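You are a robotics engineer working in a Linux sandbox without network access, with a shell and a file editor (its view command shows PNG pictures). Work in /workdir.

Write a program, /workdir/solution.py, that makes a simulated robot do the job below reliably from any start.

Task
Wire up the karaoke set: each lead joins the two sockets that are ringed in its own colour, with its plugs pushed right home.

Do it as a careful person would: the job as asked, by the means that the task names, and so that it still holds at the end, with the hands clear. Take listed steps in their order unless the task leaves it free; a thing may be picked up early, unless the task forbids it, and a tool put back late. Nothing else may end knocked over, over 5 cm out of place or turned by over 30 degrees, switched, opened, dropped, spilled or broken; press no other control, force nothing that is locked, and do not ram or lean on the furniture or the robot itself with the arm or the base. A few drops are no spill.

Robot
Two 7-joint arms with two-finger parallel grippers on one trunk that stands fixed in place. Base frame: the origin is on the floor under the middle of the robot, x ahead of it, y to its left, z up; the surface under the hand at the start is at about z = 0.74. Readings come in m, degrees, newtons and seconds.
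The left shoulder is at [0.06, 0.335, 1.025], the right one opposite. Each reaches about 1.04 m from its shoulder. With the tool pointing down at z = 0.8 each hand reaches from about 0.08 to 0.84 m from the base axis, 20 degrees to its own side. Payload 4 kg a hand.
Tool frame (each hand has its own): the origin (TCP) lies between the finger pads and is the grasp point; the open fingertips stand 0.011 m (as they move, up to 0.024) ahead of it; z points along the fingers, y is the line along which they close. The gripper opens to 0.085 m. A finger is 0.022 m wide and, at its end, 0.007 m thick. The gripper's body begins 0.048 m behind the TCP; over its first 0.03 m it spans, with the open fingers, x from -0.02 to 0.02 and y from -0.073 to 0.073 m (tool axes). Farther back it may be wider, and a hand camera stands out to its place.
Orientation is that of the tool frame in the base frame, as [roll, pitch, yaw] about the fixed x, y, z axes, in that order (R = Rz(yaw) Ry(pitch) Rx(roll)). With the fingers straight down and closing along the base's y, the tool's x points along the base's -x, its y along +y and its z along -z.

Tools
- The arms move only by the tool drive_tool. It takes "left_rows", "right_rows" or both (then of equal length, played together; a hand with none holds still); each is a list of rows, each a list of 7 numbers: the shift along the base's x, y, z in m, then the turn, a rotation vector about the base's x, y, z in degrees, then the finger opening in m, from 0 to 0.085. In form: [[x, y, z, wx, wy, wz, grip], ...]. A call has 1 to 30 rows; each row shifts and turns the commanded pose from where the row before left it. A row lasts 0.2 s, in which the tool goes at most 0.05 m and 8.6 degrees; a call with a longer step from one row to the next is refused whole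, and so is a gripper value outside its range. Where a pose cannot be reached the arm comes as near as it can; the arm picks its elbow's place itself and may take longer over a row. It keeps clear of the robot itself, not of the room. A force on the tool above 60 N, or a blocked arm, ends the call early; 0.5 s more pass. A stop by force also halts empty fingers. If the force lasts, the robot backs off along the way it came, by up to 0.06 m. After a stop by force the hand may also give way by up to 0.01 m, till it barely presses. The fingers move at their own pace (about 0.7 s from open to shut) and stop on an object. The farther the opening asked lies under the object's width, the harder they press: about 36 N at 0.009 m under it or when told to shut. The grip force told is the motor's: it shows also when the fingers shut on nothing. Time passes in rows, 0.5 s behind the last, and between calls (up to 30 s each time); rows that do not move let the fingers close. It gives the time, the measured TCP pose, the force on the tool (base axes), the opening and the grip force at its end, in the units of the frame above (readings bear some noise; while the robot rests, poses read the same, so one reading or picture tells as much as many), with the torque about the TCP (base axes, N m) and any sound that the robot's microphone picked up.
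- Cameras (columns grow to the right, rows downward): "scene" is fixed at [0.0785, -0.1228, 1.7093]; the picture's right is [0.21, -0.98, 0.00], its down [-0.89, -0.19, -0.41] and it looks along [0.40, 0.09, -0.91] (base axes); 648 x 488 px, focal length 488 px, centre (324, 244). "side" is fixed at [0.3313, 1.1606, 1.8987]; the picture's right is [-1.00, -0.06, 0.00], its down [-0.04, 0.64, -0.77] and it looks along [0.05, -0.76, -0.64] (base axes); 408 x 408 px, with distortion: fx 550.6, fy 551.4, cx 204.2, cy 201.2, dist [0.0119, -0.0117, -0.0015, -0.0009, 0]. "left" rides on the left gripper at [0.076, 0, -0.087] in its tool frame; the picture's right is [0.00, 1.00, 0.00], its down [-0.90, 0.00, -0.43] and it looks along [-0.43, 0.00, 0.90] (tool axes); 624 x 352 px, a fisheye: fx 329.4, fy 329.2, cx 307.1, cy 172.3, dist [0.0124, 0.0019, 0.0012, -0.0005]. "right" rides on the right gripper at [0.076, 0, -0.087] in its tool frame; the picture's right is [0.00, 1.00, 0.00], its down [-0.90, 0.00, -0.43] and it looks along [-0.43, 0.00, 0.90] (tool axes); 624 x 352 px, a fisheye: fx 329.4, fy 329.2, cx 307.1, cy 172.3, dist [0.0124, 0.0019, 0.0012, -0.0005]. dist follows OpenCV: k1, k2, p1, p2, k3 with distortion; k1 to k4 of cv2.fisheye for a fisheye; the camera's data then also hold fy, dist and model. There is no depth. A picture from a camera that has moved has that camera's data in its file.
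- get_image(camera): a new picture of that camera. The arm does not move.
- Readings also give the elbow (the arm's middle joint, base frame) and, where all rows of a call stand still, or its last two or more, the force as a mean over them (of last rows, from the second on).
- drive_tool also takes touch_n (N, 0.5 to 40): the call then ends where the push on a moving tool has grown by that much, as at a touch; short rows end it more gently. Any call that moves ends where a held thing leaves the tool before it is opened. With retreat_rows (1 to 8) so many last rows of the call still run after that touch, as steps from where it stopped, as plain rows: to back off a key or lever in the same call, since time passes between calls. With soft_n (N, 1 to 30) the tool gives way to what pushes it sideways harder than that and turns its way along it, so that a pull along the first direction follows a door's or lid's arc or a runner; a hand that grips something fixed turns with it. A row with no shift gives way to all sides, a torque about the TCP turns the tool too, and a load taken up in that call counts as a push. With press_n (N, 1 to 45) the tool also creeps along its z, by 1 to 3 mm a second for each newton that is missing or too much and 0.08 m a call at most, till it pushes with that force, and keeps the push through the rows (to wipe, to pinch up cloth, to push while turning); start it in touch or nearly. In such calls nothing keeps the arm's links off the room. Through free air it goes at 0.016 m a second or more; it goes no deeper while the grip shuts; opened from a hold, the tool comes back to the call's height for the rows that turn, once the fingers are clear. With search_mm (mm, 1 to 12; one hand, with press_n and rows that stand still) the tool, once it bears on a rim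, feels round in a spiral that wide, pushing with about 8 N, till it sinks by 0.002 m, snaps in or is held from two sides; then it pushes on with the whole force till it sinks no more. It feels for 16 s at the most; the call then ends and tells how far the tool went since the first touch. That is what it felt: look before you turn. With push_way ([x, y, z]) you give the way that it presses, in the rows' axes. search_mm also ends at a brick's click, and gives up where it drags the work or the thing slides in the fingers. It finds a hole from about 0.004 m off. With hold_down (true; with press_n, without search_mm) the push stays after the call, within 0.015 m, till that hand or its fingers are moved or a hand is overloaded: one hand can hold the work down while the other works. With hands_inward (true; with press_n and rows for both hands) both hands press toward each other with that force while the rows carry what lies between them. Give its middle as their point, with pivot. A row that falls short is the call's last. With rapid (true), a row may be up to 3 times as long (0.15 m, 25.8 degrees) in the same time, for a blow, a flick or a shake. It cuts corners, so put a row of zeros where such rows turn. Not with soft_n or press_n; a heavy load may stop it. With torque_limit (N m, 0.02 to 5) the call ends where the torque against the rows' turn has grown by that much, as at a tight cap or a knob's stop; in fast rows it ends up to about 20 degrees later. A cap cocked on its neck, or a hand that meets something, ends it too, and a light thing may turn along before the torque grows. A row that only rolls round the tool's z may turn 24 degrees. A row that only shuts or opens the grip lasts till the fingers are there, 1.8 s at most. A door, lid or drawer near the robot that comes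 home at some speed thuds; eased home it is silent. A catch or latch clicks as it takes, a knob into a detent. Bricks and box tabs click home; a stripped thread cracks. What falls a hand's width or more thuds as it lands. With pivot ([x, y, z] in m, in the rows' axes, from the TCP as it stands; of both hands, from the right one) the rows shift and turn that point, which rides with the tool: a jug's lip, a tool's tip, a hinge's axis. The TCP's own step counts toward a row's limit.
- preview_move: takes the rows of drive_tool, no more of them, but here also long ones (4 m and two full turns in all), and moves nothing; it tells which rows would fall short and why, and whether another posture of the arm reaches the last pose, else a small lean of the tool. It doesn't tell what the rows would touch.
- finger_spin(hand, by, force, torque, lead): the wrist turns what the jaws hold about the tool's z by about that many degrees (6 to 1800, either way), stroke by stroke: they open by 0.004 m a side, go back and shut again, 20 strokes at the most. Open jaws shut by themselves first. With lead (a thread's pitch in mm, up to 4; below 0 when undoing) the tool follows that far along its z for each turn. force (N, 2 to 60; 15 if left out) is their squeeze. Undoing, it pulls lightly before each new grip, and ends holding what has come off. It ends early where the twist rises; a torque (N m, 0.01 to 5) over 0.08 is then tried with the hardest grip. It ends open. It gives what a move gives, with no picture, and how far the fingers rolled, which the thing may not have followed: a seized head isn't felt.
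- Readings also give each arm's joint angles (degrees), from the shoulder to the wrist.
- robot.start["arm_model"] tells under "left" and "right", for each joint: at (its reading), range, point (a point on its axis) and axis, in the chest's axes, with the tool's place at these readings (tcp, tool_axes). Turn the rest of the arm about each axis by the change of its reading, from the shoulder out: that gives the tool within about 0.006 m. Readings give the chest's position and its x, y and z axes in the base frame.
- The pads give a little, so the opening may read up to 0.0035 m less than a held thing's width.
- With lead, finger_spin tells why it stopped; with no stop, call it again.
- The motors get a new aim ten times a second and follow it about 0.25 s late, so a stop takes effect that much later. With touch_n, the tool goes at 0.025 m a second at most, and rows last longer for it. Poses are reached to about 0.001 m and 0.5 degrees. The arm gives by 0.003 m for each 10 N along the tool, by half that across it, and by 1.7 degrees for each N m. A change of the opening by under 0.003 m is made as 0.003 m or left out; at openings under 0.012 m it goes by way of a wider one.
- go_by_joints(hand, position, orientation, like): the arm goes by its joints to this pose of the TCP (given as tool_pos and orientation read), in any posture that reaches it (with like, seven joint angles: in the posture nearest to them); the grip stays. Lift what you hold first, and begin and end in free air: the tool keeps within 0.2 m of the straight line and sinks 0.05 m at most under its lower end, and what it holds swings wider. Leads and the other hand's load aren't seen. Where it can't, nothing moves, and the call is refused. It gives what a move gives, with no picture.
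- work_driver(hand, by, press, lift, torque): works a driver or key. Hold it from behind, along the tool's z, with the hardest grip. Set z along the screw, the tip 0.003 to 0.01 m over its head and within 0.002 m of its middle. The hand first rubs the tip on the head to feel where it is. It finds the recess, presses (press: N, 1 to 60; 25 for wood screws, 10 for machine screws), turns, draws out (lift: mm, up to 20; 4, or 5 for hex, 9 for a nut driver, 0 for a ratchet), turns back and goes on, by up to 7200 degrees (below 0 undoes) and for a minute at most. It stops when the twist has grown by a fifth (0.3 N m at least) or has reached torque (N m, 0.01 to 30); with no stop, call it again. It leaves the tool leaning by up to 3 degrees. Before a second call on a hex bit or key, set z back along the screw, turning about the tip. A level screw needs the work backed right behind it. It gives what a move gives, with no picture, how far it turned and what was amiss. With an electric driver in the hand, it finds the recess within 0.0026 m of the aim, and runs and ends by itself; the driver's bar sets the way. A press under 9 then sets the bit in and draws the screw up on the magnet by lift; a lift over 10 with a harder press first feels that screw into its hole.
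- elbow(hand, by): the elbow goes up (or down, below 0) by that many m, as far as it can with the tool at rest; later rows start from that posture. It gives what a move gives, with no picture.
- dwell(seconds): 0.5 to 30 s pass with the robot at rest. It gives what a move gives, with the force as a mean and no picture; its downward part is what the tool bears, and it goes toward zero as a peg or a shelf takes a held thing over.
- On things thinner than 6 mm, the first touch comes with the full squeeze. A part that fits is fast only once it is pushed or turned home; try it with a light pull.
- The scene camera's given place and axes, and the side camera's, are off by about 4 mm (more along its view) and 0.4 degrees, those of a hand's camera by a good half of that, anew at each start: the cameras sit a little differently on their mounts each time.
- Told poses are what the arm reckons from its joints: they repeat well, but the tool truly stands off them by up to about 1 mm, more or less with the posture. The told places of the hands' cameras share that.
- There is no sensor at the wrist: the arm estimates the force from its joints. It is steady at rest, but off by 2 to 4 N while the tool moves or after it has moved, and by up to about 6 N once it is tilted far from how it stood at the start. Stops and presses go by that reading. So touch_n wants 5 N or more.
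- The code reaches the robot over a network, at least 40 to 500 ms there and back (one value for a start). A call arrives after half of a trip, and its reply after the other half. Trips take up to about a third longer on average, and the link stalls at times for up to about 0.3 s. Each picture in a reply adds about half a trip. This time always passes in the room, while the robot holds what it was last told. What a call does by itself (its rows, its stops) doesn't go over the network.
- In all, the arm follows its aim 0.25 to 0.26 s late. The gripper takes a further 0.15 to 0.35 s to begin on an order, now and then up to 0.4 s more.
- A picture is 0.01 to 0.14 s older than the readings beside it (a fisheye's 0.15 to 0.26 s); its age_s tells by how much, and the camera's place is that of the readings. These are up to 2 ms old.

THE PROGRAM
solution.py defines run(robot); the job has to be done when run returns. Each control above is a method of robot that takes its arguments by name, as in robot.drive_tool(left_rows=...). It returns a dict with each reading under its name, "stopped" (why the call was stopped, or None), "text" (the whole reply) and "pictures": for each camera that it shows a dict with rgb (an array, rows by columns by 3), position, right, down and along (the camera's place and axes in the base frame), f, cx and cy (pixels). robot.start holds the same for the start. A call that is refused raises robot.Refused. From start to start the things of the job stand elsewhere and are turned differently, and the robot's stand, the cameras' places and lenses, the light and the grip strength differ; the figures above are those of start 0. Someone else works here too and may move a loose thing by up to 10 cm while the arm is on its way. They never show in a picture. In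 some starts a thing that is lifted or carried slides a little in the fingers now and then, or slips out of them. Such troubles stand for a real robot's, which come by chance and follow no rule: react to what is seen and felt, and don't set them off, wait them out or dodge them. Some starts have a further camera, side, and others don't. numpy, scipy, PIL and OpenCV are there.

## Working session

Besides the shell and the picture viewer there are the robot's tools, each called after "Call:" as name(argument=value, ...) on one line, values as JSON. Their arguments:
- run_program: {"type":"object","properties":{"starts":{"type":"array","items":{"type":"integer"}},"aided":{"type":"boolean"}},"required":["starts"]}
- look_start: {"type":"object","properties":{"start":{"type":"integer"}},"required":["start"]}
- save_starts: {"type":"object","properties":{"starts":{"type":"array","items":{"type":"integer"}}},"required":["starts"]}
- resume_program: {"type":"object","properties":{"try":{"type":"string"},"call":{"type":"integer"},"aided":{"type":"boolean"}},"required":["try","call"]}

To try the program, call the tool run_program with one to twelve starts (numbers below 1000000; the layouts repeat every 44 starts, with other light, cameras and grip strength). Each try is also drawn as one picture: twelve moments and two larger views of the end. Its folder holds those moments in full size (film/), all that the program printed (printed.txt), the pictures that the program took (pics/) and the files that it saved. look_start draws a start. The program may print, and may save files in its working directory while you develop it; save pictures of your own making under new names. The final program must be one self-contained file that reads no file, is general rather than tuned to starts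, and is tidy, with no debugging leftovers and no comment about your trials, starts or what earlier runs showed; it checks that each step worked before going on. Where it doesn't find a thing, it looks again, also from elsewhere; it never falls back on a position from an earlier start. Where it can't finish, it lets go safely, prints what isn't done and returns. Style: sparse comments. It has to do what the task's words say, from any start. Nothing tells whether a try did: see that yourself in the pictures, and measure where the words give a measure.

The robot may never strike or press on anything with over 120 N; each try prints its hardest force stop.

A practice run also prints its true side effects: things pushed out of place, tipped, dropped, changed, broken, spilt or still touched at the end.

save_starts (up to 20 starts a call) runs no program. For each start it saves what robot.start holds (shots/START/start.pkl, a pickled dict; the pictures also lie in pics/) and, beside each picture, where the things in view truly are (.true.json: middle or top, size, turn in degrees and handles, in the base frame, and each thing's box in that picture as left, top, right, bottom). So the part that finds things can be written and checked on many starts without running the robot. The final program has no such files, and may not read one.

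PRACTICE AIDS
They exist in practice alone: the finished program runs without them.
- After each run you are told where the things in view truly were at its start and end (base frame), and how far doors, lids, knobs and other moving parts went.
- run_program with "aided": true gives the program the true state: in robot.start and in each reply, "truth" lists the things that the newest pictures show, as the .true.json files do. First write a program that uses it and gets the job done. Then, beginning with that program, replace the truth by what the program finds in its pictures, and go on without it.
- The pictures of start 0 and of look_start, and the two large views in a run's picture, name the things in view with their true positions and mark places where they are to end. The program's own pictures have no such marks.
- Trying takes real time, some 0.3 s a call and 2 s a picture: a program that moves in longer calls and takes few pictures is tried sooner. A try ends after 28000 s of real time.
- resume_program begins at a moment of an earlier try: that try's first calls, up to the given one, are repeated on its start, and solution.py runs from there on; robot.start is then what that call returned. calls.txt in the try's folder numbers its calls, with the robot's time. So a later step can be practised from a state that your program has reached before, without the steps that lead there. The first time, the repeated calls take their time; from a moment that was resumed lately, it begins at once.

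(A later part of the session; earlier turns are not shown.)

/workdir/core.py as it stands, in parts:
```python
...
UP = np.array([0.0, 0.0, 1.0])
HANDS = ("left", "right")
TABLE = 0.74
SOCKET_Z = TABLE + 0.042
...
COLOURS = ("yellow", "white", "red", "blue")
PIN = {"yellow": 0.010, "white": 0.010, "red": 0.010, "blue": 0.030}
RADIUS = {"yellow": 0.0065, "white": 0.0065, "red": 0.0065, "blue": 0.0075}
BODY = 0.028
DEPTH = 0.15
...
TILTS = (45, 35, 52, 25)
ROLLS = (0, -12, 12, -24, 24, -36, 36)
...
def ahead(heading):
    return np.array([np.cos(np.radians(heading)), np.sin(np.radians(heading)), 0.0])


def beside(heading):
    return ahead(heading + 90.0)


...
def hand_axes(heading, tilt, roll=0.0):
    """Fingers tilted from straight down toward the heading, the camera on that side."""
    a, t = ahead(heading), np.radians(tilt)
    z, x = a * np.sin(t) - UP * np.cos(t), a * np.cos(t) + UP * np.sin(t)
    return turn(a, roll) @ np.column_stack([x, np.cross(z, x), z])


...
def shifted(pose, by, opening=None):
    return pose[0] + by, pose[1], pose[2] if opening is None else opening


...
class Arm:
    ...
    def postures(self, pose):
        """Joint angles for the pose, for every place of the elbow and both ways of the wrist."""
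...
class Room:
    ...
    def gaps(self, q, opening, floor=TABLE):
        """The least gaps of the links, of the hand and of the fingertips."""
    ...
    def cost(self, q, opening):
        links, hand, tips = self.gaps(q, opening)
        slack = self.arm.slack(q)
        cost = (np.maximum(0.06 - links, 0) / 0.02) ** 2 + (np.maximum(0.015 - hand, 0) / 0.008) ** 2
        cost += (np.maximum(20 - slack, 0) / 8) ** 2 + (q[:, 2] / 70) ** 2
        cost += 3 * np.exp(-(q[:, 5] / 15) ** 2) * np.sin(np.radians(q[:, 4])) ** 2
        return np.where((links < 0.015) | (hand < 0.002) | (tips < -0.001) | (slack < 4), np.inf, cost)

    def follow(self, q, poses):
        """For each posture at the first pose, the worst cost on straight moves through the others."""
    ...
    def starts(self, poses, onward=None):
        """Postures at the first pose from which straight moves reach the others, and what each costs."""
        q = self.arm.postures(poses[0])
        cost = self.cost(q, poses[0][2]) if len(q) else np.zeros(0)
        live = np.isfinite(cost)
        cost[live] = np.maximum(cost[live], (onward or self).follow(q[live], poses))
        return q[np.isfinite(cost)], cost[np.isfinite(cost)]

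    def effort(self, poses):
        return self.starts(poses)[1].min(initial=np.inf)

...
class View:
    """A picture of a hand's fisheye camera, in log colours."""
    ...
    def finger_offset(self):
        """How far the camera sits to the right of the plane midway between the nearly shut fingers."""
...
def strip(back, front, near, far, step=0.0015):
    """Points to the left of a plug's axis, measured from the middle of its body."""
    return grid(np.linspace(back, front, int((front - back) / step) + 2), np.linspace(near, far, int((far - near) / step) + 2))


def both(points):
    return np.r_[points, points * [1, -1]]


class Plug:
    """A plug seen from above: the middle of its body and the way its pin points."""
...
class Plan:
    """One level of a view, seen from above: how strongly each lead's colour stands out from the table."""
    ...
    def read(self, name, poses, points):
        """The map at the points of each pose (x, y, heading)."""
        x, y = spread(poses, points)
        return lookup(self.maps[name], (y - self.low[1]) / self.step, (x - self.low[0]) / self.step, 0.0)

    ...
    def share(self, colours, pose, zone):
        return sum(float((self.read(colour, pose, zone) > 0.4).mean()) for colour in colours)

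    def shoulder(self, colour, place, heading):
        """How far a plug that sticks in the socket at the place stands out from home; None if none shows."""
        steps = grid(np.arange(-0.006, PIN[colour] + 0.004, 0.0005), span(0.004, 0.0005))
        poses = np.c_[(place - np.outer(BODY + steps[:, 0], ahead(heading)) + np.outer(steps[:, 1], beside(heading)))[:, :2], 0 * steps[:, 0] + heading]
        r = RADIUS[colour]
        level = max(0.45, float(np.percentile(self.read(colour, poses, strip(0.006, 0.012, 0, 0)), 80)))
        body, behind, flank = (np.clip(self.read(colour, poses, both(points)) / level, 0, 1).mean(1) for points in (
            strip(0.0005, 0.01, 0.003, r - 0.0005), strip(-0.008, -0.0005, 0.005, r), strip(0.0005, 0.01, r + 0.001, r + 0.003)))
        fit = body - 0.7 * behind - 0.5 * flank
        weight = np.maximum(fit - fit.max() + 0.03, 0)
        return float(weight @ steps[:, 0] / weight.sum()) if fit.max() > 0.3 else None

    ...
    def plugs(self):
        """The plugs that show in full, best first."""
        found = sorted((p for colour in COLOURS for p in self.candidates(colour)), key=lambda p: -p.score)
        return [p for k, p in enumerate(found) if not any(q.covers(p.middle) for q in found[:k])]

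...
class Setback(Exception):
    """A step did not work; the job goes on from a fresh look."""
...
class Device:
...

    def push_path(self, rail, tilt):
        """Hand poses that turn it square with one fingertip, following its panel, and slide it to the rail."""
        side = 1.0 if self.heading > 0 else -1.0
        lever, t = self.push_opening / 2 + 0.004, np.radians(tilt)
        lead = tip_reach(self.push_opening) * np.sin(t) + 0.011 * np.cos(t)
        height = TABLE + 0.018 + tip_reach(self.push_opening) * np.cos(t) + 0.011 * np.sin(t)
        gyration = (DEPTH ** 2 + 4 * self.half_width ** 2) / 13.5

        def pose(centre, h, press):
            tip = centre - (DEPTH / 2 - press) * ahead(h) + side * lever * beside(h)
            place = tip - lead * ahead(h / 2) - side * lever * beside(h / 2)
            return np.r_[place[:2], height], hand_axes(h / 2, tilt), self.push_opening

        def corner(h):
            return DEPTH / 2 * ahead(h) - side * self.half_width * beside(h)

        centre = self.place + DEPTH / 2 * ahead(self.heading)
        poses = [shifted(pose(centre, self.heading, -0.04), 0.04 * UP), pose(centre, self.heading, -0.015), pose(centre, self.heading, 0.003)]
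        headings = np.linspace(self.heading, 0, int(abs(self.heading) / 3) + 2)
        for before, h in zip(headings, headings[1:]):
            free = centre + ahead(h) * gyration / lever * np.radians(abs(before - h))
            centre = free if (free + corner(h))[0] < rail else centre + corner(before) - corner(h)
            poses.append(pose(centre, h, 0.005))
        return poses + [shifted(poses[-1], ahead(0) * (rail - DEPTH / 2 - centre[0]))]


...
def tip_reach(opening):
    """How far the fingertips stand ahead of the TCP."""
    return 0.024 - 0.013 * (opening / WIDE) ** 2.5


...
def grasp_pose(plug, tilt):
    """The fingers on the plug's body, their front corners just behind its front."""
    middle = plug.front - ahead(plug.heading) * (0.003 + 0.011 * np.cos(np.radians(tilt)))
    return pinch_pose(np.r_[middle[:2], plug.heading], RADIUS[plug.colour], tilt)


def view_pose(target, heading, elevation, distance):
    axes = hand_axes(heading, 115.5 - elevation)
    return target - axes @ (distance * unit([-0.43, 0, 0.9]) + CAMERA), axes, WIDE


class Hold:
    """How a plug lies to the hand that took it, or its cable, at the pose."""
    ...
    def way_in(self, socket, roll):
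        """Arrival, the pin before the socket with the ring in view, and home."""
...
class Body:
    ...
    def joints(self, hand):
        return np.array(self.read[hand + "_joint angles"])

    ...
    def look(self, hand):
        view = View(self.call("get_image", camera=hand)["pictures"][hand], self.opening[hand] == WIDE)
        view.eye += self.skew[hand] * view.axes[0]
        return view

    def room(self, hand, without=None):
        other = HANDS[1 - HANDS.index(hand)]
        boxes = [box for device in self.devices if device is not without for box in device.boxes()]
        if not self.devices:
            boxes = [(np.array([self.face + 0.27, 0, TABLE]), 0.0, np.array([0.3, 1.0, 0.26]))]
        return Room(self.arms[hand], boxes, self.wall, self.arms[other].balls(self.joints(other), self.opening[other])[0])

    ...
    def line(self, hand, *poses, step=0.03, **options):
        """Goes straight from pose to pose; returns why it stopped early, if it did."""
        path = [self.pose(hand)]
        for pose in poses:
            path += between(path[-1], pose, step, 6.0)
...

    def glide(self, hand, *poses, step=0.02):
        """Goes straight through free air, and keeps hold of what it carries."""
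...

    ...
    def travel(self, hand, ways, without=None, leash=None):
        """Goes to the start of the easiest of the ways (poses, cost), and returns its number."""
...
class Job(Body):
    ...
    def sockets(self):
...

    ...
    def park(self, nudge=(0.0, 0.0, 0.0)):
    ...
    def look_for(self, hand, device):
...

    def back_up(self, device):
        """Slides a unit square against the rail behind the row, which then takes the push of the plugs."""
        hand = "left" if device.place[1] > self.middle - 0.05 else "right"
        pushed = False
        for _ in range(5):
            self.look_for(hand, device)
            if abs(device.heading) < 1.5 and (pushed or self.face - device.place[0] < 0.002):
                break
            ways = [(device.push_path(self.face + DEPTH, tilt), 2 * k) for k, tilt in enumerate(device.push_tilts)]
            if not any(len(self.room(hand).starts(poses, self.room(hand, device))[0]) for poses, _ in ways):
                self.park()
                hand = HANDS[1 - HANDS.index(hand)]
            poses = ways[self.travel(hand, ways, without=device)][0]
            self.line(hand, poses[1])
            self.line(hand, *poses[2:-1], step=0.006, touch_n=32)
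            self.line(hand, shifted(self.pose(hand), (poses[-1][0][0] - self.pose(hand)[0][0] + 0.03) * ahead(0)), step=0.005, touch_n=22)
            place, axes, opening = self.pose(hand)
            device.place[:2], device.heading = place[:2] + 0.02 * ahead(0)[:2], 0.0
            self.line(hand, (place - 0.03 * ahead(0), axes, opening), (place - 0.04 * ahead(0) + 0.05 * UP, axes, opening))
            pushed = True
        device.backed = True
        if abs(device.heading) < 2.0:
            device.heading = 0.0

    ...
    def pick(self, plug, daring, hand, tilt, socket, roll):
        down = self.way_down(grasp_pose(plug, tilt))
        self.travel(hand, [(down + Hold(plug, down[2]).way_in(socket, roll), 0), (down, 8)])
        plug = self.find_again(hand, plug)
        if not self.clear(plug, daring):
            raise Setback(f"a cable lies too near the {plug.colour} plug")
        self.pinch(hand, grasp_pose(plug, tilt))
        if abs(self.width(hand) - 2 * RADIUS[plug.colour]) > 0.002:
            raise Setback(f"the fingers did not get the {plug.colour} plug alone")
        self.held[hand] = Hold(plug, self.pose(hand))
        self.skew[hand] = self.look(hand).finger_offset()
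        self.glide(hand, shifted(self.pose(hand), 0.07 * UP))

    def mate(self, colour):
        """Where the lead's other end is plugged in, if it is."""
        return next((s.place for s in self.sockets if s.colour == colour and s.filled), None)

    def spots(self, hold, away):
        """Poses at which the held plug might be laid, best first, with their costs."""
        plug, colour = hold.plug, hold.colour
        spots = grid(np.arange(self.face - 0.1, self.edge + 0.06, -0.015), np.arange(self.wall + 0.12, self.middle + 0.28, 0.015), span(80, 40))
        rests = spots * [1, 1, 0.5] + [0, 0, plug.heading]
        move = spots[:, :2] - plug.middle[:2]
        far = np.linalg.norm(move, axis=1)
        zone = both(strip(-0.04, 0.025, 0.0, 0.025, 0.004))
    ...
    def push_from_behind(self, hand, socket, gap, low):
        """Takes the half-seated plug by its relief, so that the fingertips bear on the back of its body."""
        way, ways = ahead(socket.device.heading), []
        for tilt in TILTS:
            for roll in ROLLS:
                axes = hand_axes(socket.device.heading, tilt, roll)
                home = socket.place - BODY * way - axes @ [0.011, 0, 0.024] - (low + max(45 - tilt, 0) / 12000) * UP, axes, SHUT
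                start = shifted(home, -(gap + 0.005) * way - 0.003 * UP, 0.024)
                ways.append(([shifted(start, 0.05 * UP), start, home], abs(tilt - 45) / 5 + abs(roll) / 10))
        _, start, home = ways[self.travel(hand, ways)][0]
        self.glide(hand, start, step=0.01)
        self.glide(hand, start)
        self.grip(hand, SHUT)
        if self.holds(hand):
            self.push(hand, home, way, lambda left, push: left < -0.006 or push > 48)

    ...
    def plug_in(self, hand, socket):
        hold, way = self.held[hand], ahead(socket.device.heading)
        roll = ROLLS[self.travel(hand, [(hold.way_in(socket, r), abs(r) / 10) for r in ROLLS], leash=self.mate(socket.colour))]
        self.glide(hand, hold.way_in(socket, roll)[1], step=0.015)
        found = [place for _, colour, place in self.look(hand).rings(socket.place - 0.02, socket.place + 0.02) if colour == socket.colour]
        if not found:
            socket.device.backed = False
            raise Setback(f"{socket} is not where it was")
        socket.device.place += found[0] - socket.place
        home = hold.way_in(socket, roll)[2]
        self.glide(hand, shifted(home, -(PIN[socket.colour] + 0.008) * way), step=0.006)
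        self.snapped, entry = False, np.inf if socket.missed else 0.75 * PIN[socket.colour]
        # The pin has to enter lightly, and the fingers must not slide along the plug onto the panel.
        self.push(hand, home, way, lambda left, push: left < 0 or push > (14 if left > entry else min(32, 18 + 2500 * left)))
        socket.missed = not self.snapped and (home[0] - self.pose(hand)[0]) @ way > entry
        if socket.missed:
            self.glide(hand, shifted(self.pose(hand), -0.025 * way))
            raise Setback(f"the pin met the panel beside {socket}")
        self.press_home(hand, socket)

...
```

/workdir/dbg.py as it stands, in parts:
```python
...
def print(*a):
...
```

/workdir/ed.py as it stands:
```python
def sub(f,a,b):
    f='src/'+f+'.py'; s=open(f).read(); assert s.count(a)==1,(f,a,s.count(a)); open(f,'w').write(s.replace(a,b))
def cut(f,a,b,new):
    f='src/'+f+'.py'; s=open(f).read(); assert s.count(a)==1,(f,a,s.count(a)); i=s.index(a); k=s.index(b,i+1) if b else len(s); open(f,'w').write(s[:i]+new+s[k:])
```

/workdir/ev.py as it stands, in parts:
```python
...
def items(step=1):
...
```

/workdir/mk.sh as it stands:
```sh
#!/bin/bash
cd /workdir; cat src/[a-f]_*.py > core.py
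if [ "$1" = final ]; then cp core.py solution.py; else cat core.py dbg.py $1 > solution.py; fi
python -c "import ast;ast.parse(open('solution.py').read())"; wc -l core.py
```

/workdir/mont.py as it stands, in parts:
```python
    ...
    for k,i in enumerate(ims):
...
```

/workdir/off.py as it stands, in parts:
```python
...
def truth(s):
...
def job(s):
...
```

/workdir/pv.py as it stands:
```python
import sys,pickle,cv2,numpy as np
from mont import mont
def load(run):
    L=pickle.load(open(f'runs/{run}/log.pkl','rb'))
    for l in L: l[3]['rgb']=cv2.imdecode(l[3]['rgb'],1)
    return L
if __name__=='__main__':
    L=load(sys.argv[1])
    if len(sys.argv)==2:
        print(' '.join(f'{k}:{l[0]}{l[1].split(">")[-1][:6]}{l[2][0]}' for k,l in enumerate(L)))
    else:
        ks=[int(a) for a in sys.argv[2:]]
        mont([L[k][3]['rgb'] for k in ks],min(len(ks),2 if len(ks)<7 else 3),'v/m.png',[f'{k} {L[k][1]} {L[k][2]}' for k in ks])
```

```bash
cd /workdir && cat > e8.py <<'E'
from ed import *
cut('d_set','    def push_path(self, rail, tilt):','        def corner(h):','''    def push_path(self, rail, tilt, roll):
        """Hand poses that turn it square with one fingertip, following its panel, and slide it to the rail."""
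        side = 1.0 if self.heading > 0 else -1.0
        reach, t, r = self.push_opening / 2 + 0.004, np.radians(tilt), np.radians(roll)
        lever, height = reach * np.cos(r), TABLE + 0.018 + 0.022 * np.sin(t) + reach * abs(np.sin(r))
        gyration = (DEPTH ** 2 + 4 * self.half_width ** 2) / 13.5

        def pose(centre, h, press):
            tip = centre - (DEPTH / 2 - press) * ahead(h) + side * lever * beside(h)
            middle, axes = tip - side * lever * beside(h / 2), hand_axes(h / 2, tilt, roll)
            return np.r_[middle[:2], height] - axes @ [0.011, 0, tip_reach(self.push_opening)], axes, self.push_opening

''')
cut('f_job','    def back_up(self, device):','        device.backed = True','''    def back_up(self, device):
        """Slides a unit square against the rail behind the row, which then takes the push of the plugs."""
        hand = "left" if device.place[1] > self.middle - 0.05 else "right"
        short = np.inf
        for pushes in range(6):
            self.look_for(hand, device)
            before, short = short, self.face - device.place[0]
            if abs(device.heading) < 1.5 and (short < (0.005 if pushes else 0.002) or pushes > 1 and before - short < 0.002):
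                break
            ways = [(device.push_path(self.face + DEPTH, tilt, roll), 2 * k + abs(roll) / 4)
                    for roll in ROLLS[:5] for k, tilt in enumerate(device.push_tilts)]
            if not self.can_push(hand, device, ways):
                hand = HANDS[1 - HANDS.index(hand)]
                self.park()
            poses = ways[self.travel(hand, ways, without=device)][0]
            self.line(hand, poses[1])
            self.line(hand, *poses[2:-1], step=0.006, touch_n=32)
            self.line(hand, shifted(self.pose(hand), (poses[-1][0][0] - self.pose(hand)[0][0] + 0.03) * ahead(0)),
                      step=0.005, touch_n=30 if pushes else 22)
            place, axes, opening = self.pose(hand)
            device.place[:2], device.heading = place[:2] + 0.02 * ahead(0)[:2], 0.0
            self.line(hand, (place - 0.03 * ahead(0), axes, opening), (place - 0.04 * ahead(0) + 0.05 * UP, axes, opening))
''')
sub('f_job','''            if not self.can_push(hand, device, ways):
                hand = HANDS[1 - HANDS.index(hand)]
                self.park()
''','''            if not any(len(self.room(hand).starts(poses, self.room(hand, device))[0]) for poses, _ in ways):
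                self.park()
                hand = HANDS[1 - HANDS.index(hand)]
''')
sub('f_job','''        self.skew[hand] = self.look(hand).finger_offset()
        self.glide(hand, shifted(self.pose(hand), 0.07 * UP))
''','''        self.skew[hand] = self.look(hand).finger_offset()
        self.free_pin(hand, plug)
        self.glide(hand, shifted(self.pose(hand), 0.07 * UP))

    def free_pin(self, hand, plug):
        """Draws the pin from under any cable that lies across it, which would else be caught in the socket."""
        pin = PIN[plug.colour]
        if plug.plan.share(COLOURS, plug.pose, both(strip(BODY / 2 + 0.002, BODY / 2 + pin + 0.002, 0.006, 0.011))) > 0.04:
            here = self.pose(hand)
            back = shifted(here, 0.003 * UP - (pin + 0.015) * ahead(plug.heading))
            if np.isinf(self.room(hand).follow(self.joints(hand)[None], [here, back, shifted(back, 0.07 * UP)])[0]):
                raise Setback(f"a cable lies across the pin of the {plug.colour} plug")
            self.glide(hand, shifted(here, 0.002 * UP), back, step=0.008)
''')
sub('f_job','''        if not found:
            socket.device.backed = False''','''        if not found or (socket.place - found[0]) @ way > 0.008:
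            socket.device.backed = False''')
sub('f_job','left < -0.006 or push > 48','left < -0.009 or push > 48')
sub('c_see','np.arange(-0.006, PIN[colour] + 0.004, 0.0005)','np.arange(-0.012, PIN[colour] + 0.004, 0.0005)')
E
python e8.py && ./mk.sh && cat > t13.py <<'E'
from off import *
import pv,re,sys
# pin-zone share at the picks, and ring shift before insertion
out=[];sh=[]
for f in sorted(glob.glob('runs/02[346]_*/log.txt')):
    run=f.split('/')[1]
    try: L=pv.load(run)
    except Exception: continue
    T=open(f).read().split('\n')
    for k,l in enumerate(T):
        m=re.search(r'pick>find_again PIC (\d+)',l)
        if m:
            n=re.search(r'- find_again <(\w+) \[([-\d.]+), ([-\d.]+)\] h(-?\d+)',T[k+1])
            if not n: continue
            c,h=n[1],float(n[4]); p=Plug(c,np.array([float(n[2]),float(n[3]),0.747])-BODY/2*ahead(h),h,1)
            plan=Plan(View(L[int(m[1])][3]),p.middle-0.13,p.middle+0.13,TABLE+RADIUS[c],0.0007)
            z=both(strip(BODY / 2 + 0.002, BODY / 2 + PIN[c] + 0.002, 0.006, 0.011))
            out.append((round(plan.share(COLOURS,p.pose,z),3),run,int(m[1]),c,[round(plan.share([q],p.pose,z),2) for q in COLOURS]))
        m=re.search(r'\+ plug_in \[\w+ <(\w+)@(\w+) \[([-\d.]+), ([-\d.]+)',l)
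        if m:
            for l2 in T[k+1:k+60]:
                n=re.search(r'\+ check_seat \[\w+ <(\w+)@(\w+) \[([-\d.]+), ([-\d.]+)',l2)
                if n: sh.append((round(1000*(float(m[3])-float(n[3])),1),run,m[1],m[2])); break
print(len(out))
for o in sorted(out,reverse=True)[:22]: print(*o)
print(len(sh),sorted(sh)[:4],sorted(sh)[-8:])
E
python t13.py
```

```text
1343 core.py
191
0.3 024_start71 55 white [0.3, 0.0, 0.0, 0.0]
0.275 024_start68 43 white [0.28, 0.0, 0.0, 0.0]
0.275 023_start10 58 yellow [0.28, 0.0, 0.0, 0.0]
0.263 023_start10 64 yellow [0.0, 0.26, 0.0, 0.0]
0.25 023_start10 67 yellow [0.0, 0.25, 0.0, 0.0]
0.245 024_start65 11 blue [0.0, 0.0, 0.25, 0.0]
0.186 026_start32 133 blue [0.0, 0.0, 0.0, 0.19]
0.15 023_start7 10 blue [0.0, 0.0, 0.15, 0.0]
0.113 024_start100012 46 white [0.0, 0.11, 0.0, 0.0]
0.109 023_start20 6 blue [0.0, 0.0, 0.11, 0.0]
0.037 026_start32 71 red [0.0, 0.04, 0.0, 0.0]
0.037 023_start14 22 red [0.0, 0.04, 0.0, 0.0]
0.025 026_start32 86 red [0.0, 0.03, 0.0, 0.0]
0.014 026_start32 16 blue [0.0, 0.01, 0.0, 0.0]
0.0 026_start36 62 yellow [0.0, 0.0, 0.0, 0.0]
0.0 026_start36 49 yellow [0.0, 0.0, 0.0, 0.0]
0.0 026_start36 43 white [0.0, 0.0, 0.0, 0.0]
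0.0 026_start36 37 white [0.0, 0.0, 0.0, 0.0]
0.0 026_start36 31 red [0.0, 0.0, 0.0, 0.0]
0.0 026_start36 22 red [0.0, 0.0, 0.0, 0.0]
0.0 026_start36 16 blue [0.0, 0.0, 0.0, 0.0]
0.0 026_start36 10 blue [0.0, 0.0, 0.0, 0.0]
177 [(-7.1, '026_start32', 'blue', 'microphone'), (-5.9, '023_start16', 'red', 'player'), (-5.8, '024_start62', 'red', 'player'), (-5.5, '023_start7', 'white', 'player')] [(3.5, '024_start59', 'blue', 'microphone'), (3.7, '024_start68', 'blue', 'speaker'), (3.9, '024_start100012', 'red', 'player'), (5.5, '024_start62', 'white', 'speaker'), (5.8, '023_start16', 'white', 'player'), (5.8, '024_start62', 'white', 'player'), (5.9, '023_start16', 'white', 'speaker'), (6.9, '023_start7', 'red', 'player')]
```

```bash
cd /workdir && sed -i 's/@ way > 0.008:/@ way > 0.012:/' src/f_job.py && ./mk.sh && cat > t14.py <<'E'
from off import *
import data,time
from multiprocessing import Pool
# ranges of true device poses
R_={}
for s in range(30):
    T=truth(s); j,P=job(s)
    for n in data.SOCK:
        t=[t for t in T if t['name']==n][0]
        R_.setdefault(n,[]).append((t['centre'][0]-j.face-0.075,t['centre'][1]-j.middle,t.get('turn_deg',t.get('turn',t.get('yaw',0))) if not isinstance(t.get('turn'),list) else t['turn'][2]))
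if __name__=='__main__':
    print(truth(0)[0])
    for n,v in R_.items(): print(n,np.min(v,0),np.max(v,0))
E
python t14.py; cat data.py | head -30
```

```text
1343 core.py
import pickle,glob,json,numpy as np
def ah(h): return np.array([np.cos(np.radians(h)),np.sin(np.radians(h)),0])
def pics(starts=True):
    out=[]
    for d in sorted(glob.glob('runs/010_start*')):
        L=pickle.load(open(d+'/log.pkl','rb'))
        T=[]
        for l in L:
            for t in l[4] or []:
                if not any(u['name']==t['name'] and np.linalg.norm(np.subtract(u['centre'],t['centre']))<0.004 for u in T):T.append(t)
        for l in L: out.append((d.split('start')[1]+'_'+l[0],l[2],T))
    if starts:
      for s in range(30):
        T=[]
        for f in glob.glob(f'shots/{s}/pics/*.true.json'):
            d=json.load(open(f)); d=d['things'] if isinstance(d,dict) and 'things' in d else d
            for t in d:
                if not any(u['name']==t['name'] and np.linalg.norm(np.subtract(u['centre'],t['centre']))<0.004 for u in T):T.append(t)
        S=pickle.load(open(f'shots/{s}/start.pkl','rb'))
        for c in('left','right'): out.append((f's{s}_{c}',S['pictures'][c],T))
    return out
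def plugs(T):
    out=[]
    for t in T:
        if t['name'].endswith(' plug'):
            col=t['name'][:-5];h=t['yaw']+(90 if col in('red','blue') else -90);L=t['size'][2];pin=.03 if col=='blue' else .01
            out.append((col,np.r_[t['centre'][:2],.74+t['size'][0]/2]+ah(h)*(L/2-pin),h))
    return out
SOCK={'small screen':[('yellow',-.03)],'disc player':[('yellow',.055),('white',0),('red',-.055)],'powered speaker':[('white',.054),('red',0),('blue',-.054)],'desk microphone':[('blue',0)]}
def rings(T):Traceback (most recent call last):
  File "/workdir/t14.py", line 7, in <module>
    T=truth(s); j,P=job(s)
                    ~~~^^^
  File "/workdir/off.py", line 16, in job
    pl=[t for t in T if t['name']=='disc player'][0]
       ~~~~~~~~~~~~~~~~~~~~~~~~~~~~~~~~~~~~~~~~~~^^^
IndexError: list index out of range
```

```bash
cd /workdir && cat > t14.py <<'E'
from off import *
import data,time
R_={}
for s in range(30):
    T=truth(s)
    try: j,P=job(s)
    except IndexError: continue
    for n in data.SOCK:
        t=[t for t in T if t['name']==n][0]
        R_.setdefault(n,[]).append((t['centre'][0]-j.face-0.075,t['centre'][1]-j.middle,t['yaw']))
for n,v in R_.items(): print(n,len(v),np.min(v,0),np.max(v,0))
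print(np.array(R_['desk microphone']).T)
E
python t14.py; nproc
```

```text
small screen 20 [ -0.048   0.19  -90.   ] [  0.     0.22 -55.  ]
disc player 20 [ -0.   0. -90.] [  0.   0. -90.]
powered speaker 20 [ -0.02   -0.197 -92.   ] [  0.     -0.193 -89.   ]
desk microphone 20 [  -0.054   -0.373 -112.   ] [  0.     -0.336 -87.   ]
[[   0.      -0.      -0.002    0.      -0.015   -0.008   -0.054   -0.029   -0.032   -0.01    -0.033   -0.      -0.002   -0.01    -0.009   -0.022   -0.034   -0.013   -0.003   -0.041]
 [  -0.338   -0.338   -0.345   -0.338   -0.365   -0.361   -0.362   -0.341   -0.345   -0.373   -0.348   -0.338   -0.341   -0.341   -0.351   -0.349   -0.361   -0.336   -0.345   -0.365]
 [ -90.     -90.     -93.     -90.    -104.    -105.    -112.     -94.     -88.    -112.     -96.     -90.     -87.     -89.     -97.     -97.    -104.     -89.     -94.    -108.   ]]
2
```

```bash
cd /workdir && cat > t15.py <<'E'
from off import *
import data,time
for s in range(30):
    t=[t for t in truth(s) if t['name']=='small screen']
    if t and t[0]['yaw']>-66: print('screen',s,t[0]['yaw'],t[0]['centre'])
j,P=job(3)
base=[d.place[1]-j.middle for d in j.devices]
def setup(face,yp):
    j.face,j.middle,j.wall=face,yp,yp-0.482
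    for d,y in zip(j.devices,(0.195,0,-0.195,-0.338)): d.place=np.array([face,yp+y,SOCKET_Z]); d.heading=0
    for hand in HANDS:
        y = j.middle + 0.17 if hand == "left" else max(j.middle - 0.25, j.wall + 0.15)
        pose=view_pose(np.array([face-0.25,y,TABLE]),0,90,0.51)
        q=j.arms[hand].postures(pose); q=q[np.abs(q[:,2]).argmin()]
        j.read[hand+'_joint angles']=q
for face in (.56,.61,.66,.71):
  for yp in (0,-.05,-.1):
    out=[]
    for k,hand,cases in ((3,'right',[(-.015,-.38,-36),(-.04,-.39,-45),(-.01,-.385,-25),(-.05,-.375,-25),(-.02,-.33,20)]),(0,'left',[(-.02,.22,35),(-.05,.23,45),(-.03,.19,-15)]),(2,'right',[(-.04,-.195,8),(-.04,-.195,-8)])):
        for dx,y,h in cases:
            setup(face,yp); d=j.devices[k]
            d.heading=h; d.place=np.array([face+0.075+dx,yp+y,SOCKET_Z])-0.075*ahead(h)
            best=(np.inf,0,0); t0=time.time()
            for roll in ROLLS[:5]:
                for n,tilt in enumerate(d.push_tilts):
                    c=j.room(hand).starts(d.push_path(face+DEPTH,tilt,roll),j.room(hand,d))[1].min(initial=np.inf)+2*n+abs(roll)/4
                    best=min(best,(c,tilt,roll))
            out.append(f'{best[0]:.0f}/{best[1]}/{best[2]}')
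    # plug-in at the wall
    setup(face,yp); d=j.devices[3]; d.place[1]=j.wall+0.055
    p=Plug('blue',np.array([0.4,0,.7475]),0,1)
    c=min((j.room('right').effort(Hold(p,grasp_pose(p,t)).way_in(d.sockets[0],r)),t,r) for t in TILTS for r in ROLLS)
    print(face,yp,' '.join(out),'| in',np.round(c,1),round(time.time()-t0,1))
E
python t15.py
```

```text
screen 2 -55.0 [0.595, 0.218, 0.853]
screen 25 -63.0 [0.687, 0.22, 0.853]
0.56 0 inf/0/0 inf/0/0 5/35/-12 5/35/-12 6/30/0 0/40/0 0/40/0 5/35/0 12/45/-24 6/55/-12 | in [  0.  25. -36.] 0.3
0.56 -0.05 inf/0/0 inf/0/0 5/35/-12 6/30/-12 5/35/0 0/40/0 0/40/0 2/35/0 inf/0/0 10/50/-24 | in [  0.  25. -36.] 0.2
0.56 -0.1 inf/0/0 inf/0/0 5/35/-12 5/30/0 5/35/0 0/40/0 0/40/0 0/40/0 inf/0/0 15/45/-24 | in [  0.  25. -36.] 0.2
0.61 0 inf/0/0 inf/0/0 5/35/-12 1/35/0 5/35/0 0/40/0 0/40/0 0/40/0 7/45/0 2/55/0 | in [  0.  35. -36.] 0.4
0.61 -0.05 inf/0/0 inf/0/0 5/35/-12 1/35/0 5/35/0 0/40/0 0/40/0 0/40/0 11/45/-24 6/50/-12 | in [  0.  35. -36.] 0.4
0.61 -0.1 inf/0/0 inf/0/0 5/35/-12 1/35/0 5/35/0 0/40/0 0/40/0 0/40/0 14/45/24 9/45/-12 | in [  0.  35. -36.] 0.3
0.66 0 inf/0/0 inf/0/0 5/35/-12 1/35/0 5/35/0 0/40/0 0/40/0 0/40/0 1/55/0 0/55/0 | in [  0.  45. -36.] 0.6
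0.66 -0.05 inf/0/0 inf/0/0 5/35/-12 1/35/0 5/35/0 0/40/0 0/40/0 0/40/0 3/50/0 1/55/0 | in [  0.  45. -36.] 0.5
0.66 -0.1 inf/0/0 inf/0/0 5/35/-12 1/35/0 5/35/0 0/40/0 0/40/0 0/40/0 4/50/0 3/55/0 | in [  0.  52. -36.] 0.5
0.71 0 inf/0/0 inf/0/0 5/35/-12 1/35/0 5/35/0 0/40/0 0/40/0 0/40/0 0/55/0 0/55/0 | in [  0.  52. -36.] 0.6
0.71 -0.05 inf/0/0 inf/0/0 5/35/-12 1/35/0 5/35/0 0/40/0 0/40/0 0/40/0 0/55/0 0/55/0 | in [  0.  52. -36.] 0.6
0.71 -0.1 inf/0/0 inf/0/0 5/35/-12 1/35/0 5/35/0 0/40/0 0/40/0 0/40/0 0/55/0 0/55/0 | in [  0.  52. -36.] 0.6
```

```bash
cd /workdir && sed -n '1,/j.read\[hand/p' t15.py | grep -v -e "^for s in range" -e "small screen" -e "print('screen'" > t16.py && cat >> t16.py <<'E'
face,yp=.61,0
for dx,y,h in [(-.015,-.38,-36),(-.04,-.39,-45)]:
  setup(face,yp); d=j.devices[3]; d.heading=h; d.place=np.array([face+0.075+dx,yp+y,SOCKET_Z])-0.075*ahead(h)
  room,on=j.room('right'),j.room('right',d)
  for roll in (0,-12,-24,-36):
    poses=d.push_path(face+DEPTH,35,roll); print(h,roll)
    for k in (0,1,2,len(poses)//2,-2,-1):
        q=room.arm.postures(poses[k]); r=room if k==0 else on
        g=r.gaps(q,poses[k][2]); c=r.cost(q,poses[k][2])
        print('   ',k,poses[k][0],len(q),'links',g[0].max().round(3),'hand',g[1].max().round(3),'tips',g[2].max().round(3),'cost',c.min().round(1))
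E
python t16.py
```

```text
-36 0
    0 [ 0.55  -0.302  0.822] 61 links 0.103 hand 0.033 tips 0.034 cost 0.1
    1 [ 0.57  -0.317  0.782] 60 links 0.085 hand 0.02 tips 0.02 cost 0.1
    2 [ 0.584 -0.327  0.782] 60 links 0.073 hand 0.009 tips 0.018 cost 0.6
    8 [ 0.583 -0.375  0.782] 60 links 0.076 hand 0.044 tips 0.023 cost 0.0
    -2 [ 0.592 -0.43   0.782] 60 links -0.008 hand -0.015 tips 0.014 cost inf
    -1 [ 0.594 -0.43   0.782] 60 links -0.008 hand -0.015 tips 0.014 cost inf
-36 -12
    0 [ 0.55  -0.3    0.827] 62 links 0.092 hand 0.015 tips 0.034 cost 0.0
    1 [ 0.571 -0.315  0.787] 62 links 0.072 hand 0.002 tips 0.02 cost inf
    2 [ 0.585 -0.325  0.787] 61 links 0.057 hand 0.003 tips 0.017 cost 2.4
    8 [ 0.583 -0.373  0.787] 61 links 0.082 hand 0.037 tips 0.023 cost 0.1
    -2 [ 0.592 -0.428  0.787] 60 links 0.036 hand -0.003 tips 0.016 cost inf
    -1 [ 0.594 -0.428  0.787] 60 links 0.036 hand -0.003 tips 0.016 cost inf
-36 -24
    0 [ 0.552 -0.298  0.831] 56 links 0.082 hand 0.002 tips 0.034 cost inf
    1 [ 0.572 -0.313  0.791] 59 links 0.062 hand -0.015 tips 0.02 cost inf
    2 [ 0.586 -0.323  0.791] 59 links 0.047 hand -0.024 tips 0.018 cost inf
    8 [ 0.584 -0.371  0.791] 61 links 0.067 hand 0.02 tips 0.023 cost 0.0
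    -2 [ 0.592 -0.425  0.791] 61 links 0.067 hand 0.008 tips 0.018 cost 0.9
    -1 [ 0.594 -0.425  0.791] 61 links 0.067 hand 0.008 tips 0.018 cost 0.9
-36 -36
    0 [ 0.553 -0.296  0.835] 51 links 0.073 hand -0.007 tips 0.034 cost inf
    1 [ 0.573 -0.311  0.795] 53 links 0.052 hand -0.027 tips 0.021 cost inf
    2 [ 0.588 -0.322  0.795] 54 links 0.038 hand -0.035 tips 0.019 cost inf
    8 [ 0.586 -0.369  0.795] 58 links 0.056 hand -0.004 tips 0.022 cost inf
    -2 [ 0.592 -0.424  0.795] 61 links 0.085 hand 0.019 tips 0.022 cost 0.0
    -1 [ 0.594 -0.424  0.795] 61 links 0.084 hand 0.019 tips 0.022 cost 0.0
-45 0
    0 [ 0.536 -0.295  0.822] 61 links 0.113 hand 0.044 tips 0.043 cost 0.1
    1 [ 0.553 -0.313  0.782] 60 links 0.096 hand 0.032 tips 0.023 cost 0.0
    2 [ 0.566 -0.325  0.782] 61 links 0.086 hand 0.023 tips 0.023 cost 0.1
    10 [ 0.583 -0.375  0.782] 61 links 0.078 hand 0.043 tips 0.023 cost 0.0
    -2 [ 0.591 -0.44   0.782] 60 links -0.017 hand -0.025 tips 0.004 cost inf
    -1 [ 0.594 -0.44   0.782] 60 links -0.017 hand -0.025 tips 0.004 cost inf
-45 -12
    0 [ 0.537 -0.293  0.827] 60 links 0.101 hand 0.025 tips 0.043 cost 0.0
    1 [ 0.554 -0.311  0.787] 62 links 0.083 hand 0.014 tips 0.024 cost 0.1
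    2 [ 0.567 -0.323  0.787] 62 links 0.07 hand 0.01 tips 0.024 cost 0.4
    10 [ 0.584 -0.374  0.787] 60 links 0.08 hand 0.037 tips 0.023 cost 0.1
    -2 [ 0.592 -0.438  0.787] 60 links 0.026 hand -0.013 tips 0.006 cost inf
    -1 [ 0.594 -0.438  0.787] 60 links 0.026 hand -0.013 tips 0.006 cost inf
-45 -24
    0 [ 0.538 -0.291  0.831] 54 links 0.088 hand 0.012 tips 0.043 cost 0.2
    1 [ 0.556 -0.309  0.791] 56 links 0.071 hand -0.005 tips 0.023 cost inf
    2 [ 0.569 -0.322  0.791] 56 links 0.058 hand -0.013 tips 0.023 cost inf
    10 [ 0.583 -0.375  0.791] 61 links 0.067 hand 0.022 tips 0.023 cost 0.0
    -2 [ 0.593 -0.436  0.791] 61 links 0.057 hand -0.003 tips 0.008 cost inf
    -1 [ 0.594 -0.436  0.791] 61 links 0.057 hand -0.003 tips 0.008 cost inf
-45 -36
    0 [ 0.54  -0.29   0.835] 50 links 0.077 hand 0.001 tips 0.043 cost inf
    1 [ 0.558 -0.307  0.795] 51 links 0.059 hand -0.016 tips 0.022 cost inf
    2 [ 0.57  -0.32   0.795] 53 links 0.046 hand -0.025 tips 0.022 cost inf
    10 [ 0.587 -0.375  0.795] 57 links 0.052 hand 0.003 tips 0.022 cost 2.5
    -2 [ 0.593 -0.439  0.795] 60 links 0.079 hand 0.003 tips 0.006 cost 2.2
    -1 [ 0.594 -0.439  0.795] 60 links 0.079 hand 0.003 tips 0.006 cost 2.2
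```

```bash
cd /workdir && cat > e9.py <<'E'
from ed import *
cut('d_set','    def push_path(self, rail, tilt, roll):','        def corner(h):','''    def push_path(self, rail, wall, tilt, roll):
        """Hand poses that turn it square with one fingertip, following its panel, and slide it to the rail."""
        side = 1.0 if self.heading > 0 else -1.0
        lever, gyration = self.push_opening / 2 + 0.004, (DEPTH ** 2 + 4 * self.half_width ** 2) / 13.5

        def pose(centre, h, press):
            middle = centre - (DEPTH / 2 - press) * ahead(h) + side * lever * (beside(h) - beside(h / 2))
            axes = hand_axes(h / 2, tilt, np.interp(middle[1] - wall, (0.045, 0.1), (-36, roll)))
            middle[2] = TABLE + 0.018 + 0.022 * axes[2, 0] + lever * abs(axes[2, 1])
            return middle - axes @ [0.011, 0, tip_reach(self.push_opening)], axes, self.push_opening

''')
sub('f_job','device.push_path(self.face + DEPTH, tilt, roll)','device.push_path(self.face + DEPTH, self.wall, tilt, roll)')
E
python e9.py; ./mk.sh; sed -i 's/push_path(face+DEPTH,tilt,roll)/push_path(face+DEPTH,j.wall,tilt,roll)/; s/j.wall+0.055/j.wall+0.044/' t15.py; python t15.py
```

```text
1342 core.py
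screen 2 -55.0 [0.595, 0.218, 0.853]
screen 25 -63.0 [0.687, 0.22, 0.853]
0.56 0 1/35/0 1/35/0 1/35/0 5/35/-12 6/30/0 0/40/0 0/40/0 5/35/0 12/45/-24 6/55/-12 | in [  0.  25. -36.] 0.3
0.56 -0.05 1/35/0 1/35/0 1/35/0 6/30/-12 5/35/0 0/40/0 0/40/0 2/35/0 inf/0/0 10/50/-24 | in [  0.  25. -36.] 0.2
0.56 -0.1 1/35/0 1/35/0 1/35/0 5/30/0 5/35/0 0/40/0 0/40/0 0/40/0 inf/0/0 15/45/-24 | in [  0.  25. -36.] 0.2
0.61 0 1/35/0 1/35/0 0/35/0 1/35/0 5/35/0 0/40/0 0/40/0 0/40/0 7/45/0 2/55/0 | in [  0.  35. -36.] 0.4
0.61 -0.05 1/35/0 1/35/0 0/35/0 1/35/0 5/35/0 0/40/0 0/40/0 0/40/0 11/45/-24 6/50/-12 | in [  0.  35. -36.] 0.4
0.61 -0.1 1/35/0 1/35/0 0/35/0 1/35/0 5/35/0 0/40/0 0/40/0 0/40/0 14/45/24 9/45/-12 | in [  0.  35. -36.] 0.3
0.66 0 1/35/0 1/35/0 0/35/0 1/35/0 5/35/0 0/40/0 0/40/0 0/40/0 1/55/0 0/55/0 | in [  0.  45. -36.] 0.5
0.66 -0.05 1/35/0 1/35/0 0/35/0 1/35/0 5/35/0 0/40/0 0/40/0 0/40/0 3/50/0 1/55/0 | in [  0.  45. -36.] 0.5
0.66 -0.1 1/35/0 1/35/0 0/35/0 1/35/0 5/35/0 0/40/0 0/40/0 0/40/0 4/50/0 3/55/0 | in [  0.  52. -36.] 0.4
0.71 0 1/35/0 1/35/0 0/35/0 1/35/0 5/35/0 0/40/0 0/40/0 0/40/0 0/55/0 0/55/0 | in [  0.  52. -36.] 0.5
0.71 -0.05 1/35/0 1/35/0 0/35/0 1/35/0 5/35/0 0/40/0 0/40/0 0/40/0 0/55/0 0/55/0 | in [  0.  52. -36.] 0.6
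0.71 -0.1 1/35/0 1/35/0 0/35/0 1/35/0 5/35/0 0/40/0 0/40/0 0/40/0 0/55/0 0/55/0 | in [  0.  52. -36.] 0.5
```

Call:
run_program(starts=[32,2,36])

```text
start 32: the program ran to its end; ended at 646 s after 359 calls; force stops 0; side effects: none; picture: runs/027_start32/film.png
truly, at the start (base frame, m): yellow lead middle [0.585, 0.27, 0.743]; yellow plug middle [0.514, 0.156, 0.746], turned -32.0 degrees; yellow plug middle [0.561, 0.127, 0.746], turned -32.0 degrees; white lead middle [0.404, 0.222, 0.743]; white plug middle [0.352, 0.092, 0.746], turned -10.0 degrees; white plug middle [0.406, 0.082, 0.746], turned -10.0 degrees; red lead middle [0.446, -0.242, 0.743]; red plug middle [0.343, -0.144, 0.746], turned 35.0 degrees; red plug middle [0.39, -0.115, 0.746], turned 36.0 degrees; blue lead middle [0.473, -0.142, 0.744]; blue plug middle [0.426, 0.001, 0.747], turned 10.0 degrees; blue plug middle [0.481, 0.009, 0.747], turned 7.0 degrees; powered speaker middle [0.685, -0.195, 0.865], turned -90.0 degrees; desk microphone middle [0.665, -0.381, 0.876], turned -126.0 degrees; small screen middle [0.685, 0.19, 0.853], turned -90.0 degrees; disc player middle [0.685, 0.0, 0.777], turned -90.0 degrees
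truly, at the end (base frame, m): yellow lead middle [0.471, 0.121, 0.757]; yellow plug middle [0.596, 0.159, 0.782], turned 90.0 degrees; yellow plug middle [0.595, 0.055, 0.781], turned 88.0 degrees; white lead middle [0.475, -0.07, 0.759]; white plug middle [0.597, 0.0, 0.781], turned 90.0 degrees; white plug middle [0.596, -0.144, 0.782], turned 91.0 degrees; red lead middle [0.486, -0.158, 0.76]; red plug middle [0.595, -0.196, 0.781], turned -90.0 degrees; red plug middle [0.597, -0.055, 0.782], turned -89.0 degrees; blue lead middle [0.478, -0.303, 0.758]; blue plug middle [0.606, -0.248, 0.782], turned -90.0 degrees; blue plug middle [0.606, -0.431, 0.782], turned -89.0 degrees; powered speaker middle [0.686, -0.196, 0.865], turned -90.0 degrees; small screen middle [0.686, 0.19, 0.853], turned -90.0 degrees
behind True cpu 31

start 2: the program ran to its end; ended at 641 s after 360 calls; force stops 0; side effects: none; picture: runs/027_start2/film.png
truly, at the start (base frame, m): yellow lead middle [0.449, 0.187, 0.743]; yellow plug middle [0.424, 0.052, 0.746], turned -6.0 degrees; yellow plug middle [0.475, 0.046, 0.746], turned 2.0 degrees; white lead middle [0.318, 0.187, 0.744]; white plug middle [0.286, 0.054, 0.747], turned 164.0 degrees; white plug middle [0.345, 0.056, 0.746], turned -164.0 degrees; red lead middle [0.28, -0.224, 0.743]; red plug middle [0.293, -0.084, 0.746], turned -17.0 degrees; red plug middle [0.346, -0.1, 0.746], turned -17.0 degrees; blue lead middle [0.451, -0.278, 0.743]; blue plug middle [0.457, -0.128, 0.747], turned -13.0 degrees; blue plug middle [0.511, -0.14, 0.747], turned -13.0 degrees; small screen middle [0.595, 0.218, 0.853], turned -55.0 degrees; powered speaker middle [0.635, -0.195, 0.865], turned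 -90.0 degrees; disc player middle [0.635, 0.0, 0.777], turned -90.0 degrees; desk microphone middle [0.633, -0.345, 0.876], turned -93.0 degrees
truly, at the end (base frame, m): yellow lead middle [0.427, 0.138, 0.76]; yellow plug middle [0.547, 0.214, 0.782], turned 90.0 degrees; yellow plug middle [0.547, 0.055, 0.782], turned 91.0 degrees; white lead middle [0.43, -0.074, 0.768]; white plug middle [0.546, 0.0, 0.781], turned -88.0 degrees; white plug middle [0.547, -0.144, 0.782], turned -89.0 degrees; red lead middle [0.424, -0.128, 0.759]; red plug middle [0.545, -0.195, 0.782], turned -90.0 degrees; red plug middle [0.546, -0.055, 0.782], turned -90.0 degrees; blue lead middle [0.42, -0.307, 0.76]; blue plug middle [0.556, -0.346, 0.782], turned -90.0 degrees; blue plug middle [0.556, -0.247, 0.782], turned -90.0 degrees; powered speaker middle [0.636, -0.195, 0.865], turned -90.0 degrees; desk microphone middle [0.636, -0.346, 0.876], turned -90.0 degrees
behind True | behind True | the yellow socket of the screen is not where it was cpu 33

start 36: the program ran to its end; ended at 721 s after 353 calls; force stops 0; side effects: none; picture: runs/027_start36/film.png
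truly, at the start (base frame, m): yellow lead middle [0.434, 0.252, 0.744]; yellow plug middle [0.502, 0.118, 0.746], turned 28.0 degrees; yellow plug middle [0.526, 0.165, 0.746], turned 30.0 degrees; white lead middle [0.402, 0.129, 0.743]; white plug middle [0.342, 0.001, 0.746], turned -14.0 degrees; white plug middle [0.397, -0.011, 0.746], turned -13.0 degrees; red lead middle [0.328, -0.246, 0.743]; red plug middle [0.337, -0.106, 0.746], turned -15.0 degrees; red plug middle [0.391, -0.12, 0.746], turned -15.0 degrees; blue lead middle [0.525, -0.236, 0.743]; blue plug middle [0.468, -0.101, 0.747], turned 19.0 degrees; blue plug middle [0.52, -0.083, 0.747], turned 19.0 degrees; small screen middle [0.66, 0.202, 0.853], turned -86.0 degrees; powered speaker middle [0.649, -0.195, 0.865], turned -88.0 degrees; disc player middle [0.685, 0.0, 0.777], turned -90.0 degrees; desk microphone middle [0.675, -0.362, 0.876], turned -107.0 degrees
truly, at the end (base frame, m): yellow lead middle [0.462, 0.118, 0.757]; yellow plug middle [0.596, 0.055, 0.781], turned 90.0 degrees; yellow plug middle [0.596, 0.172, 0.781], turned 90.0 degrees; white lead middle [0.475, -0.07, 0.759]; white plug middle [0.596, -0.001, 0.781], turned 91.0 degrees; white plug middle [0.597, -0.143, 0.782], turned 90.0 degrees; red lead middle [0.491, -0.164, 0.759]; red plug middle [0.596, -0.056, 0.781], turned -88.0 degrees; red plug middle [0.596, -0.195, 0.781], turned -90.0 degrees; blue lead middle [0.483, -0.332, 0.76]; blue plug middle [0.607, -0.376, 0.782], turned -90.0 degrees; blue plug middle [0.607, -0.247, 0.782], turned -90.0 degrees; powered speaker middle [0.686, -0.195, 0.865], turned -90.0 degrees; small screen middle [0.686, 0.202, 0.853], turned -90.0 degrees; desk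 microphone middle [0.686, -0.376, 0.876], turned -90.0 degrees
the right arm finds no free way | the right arm finds no free way cpu 56
```

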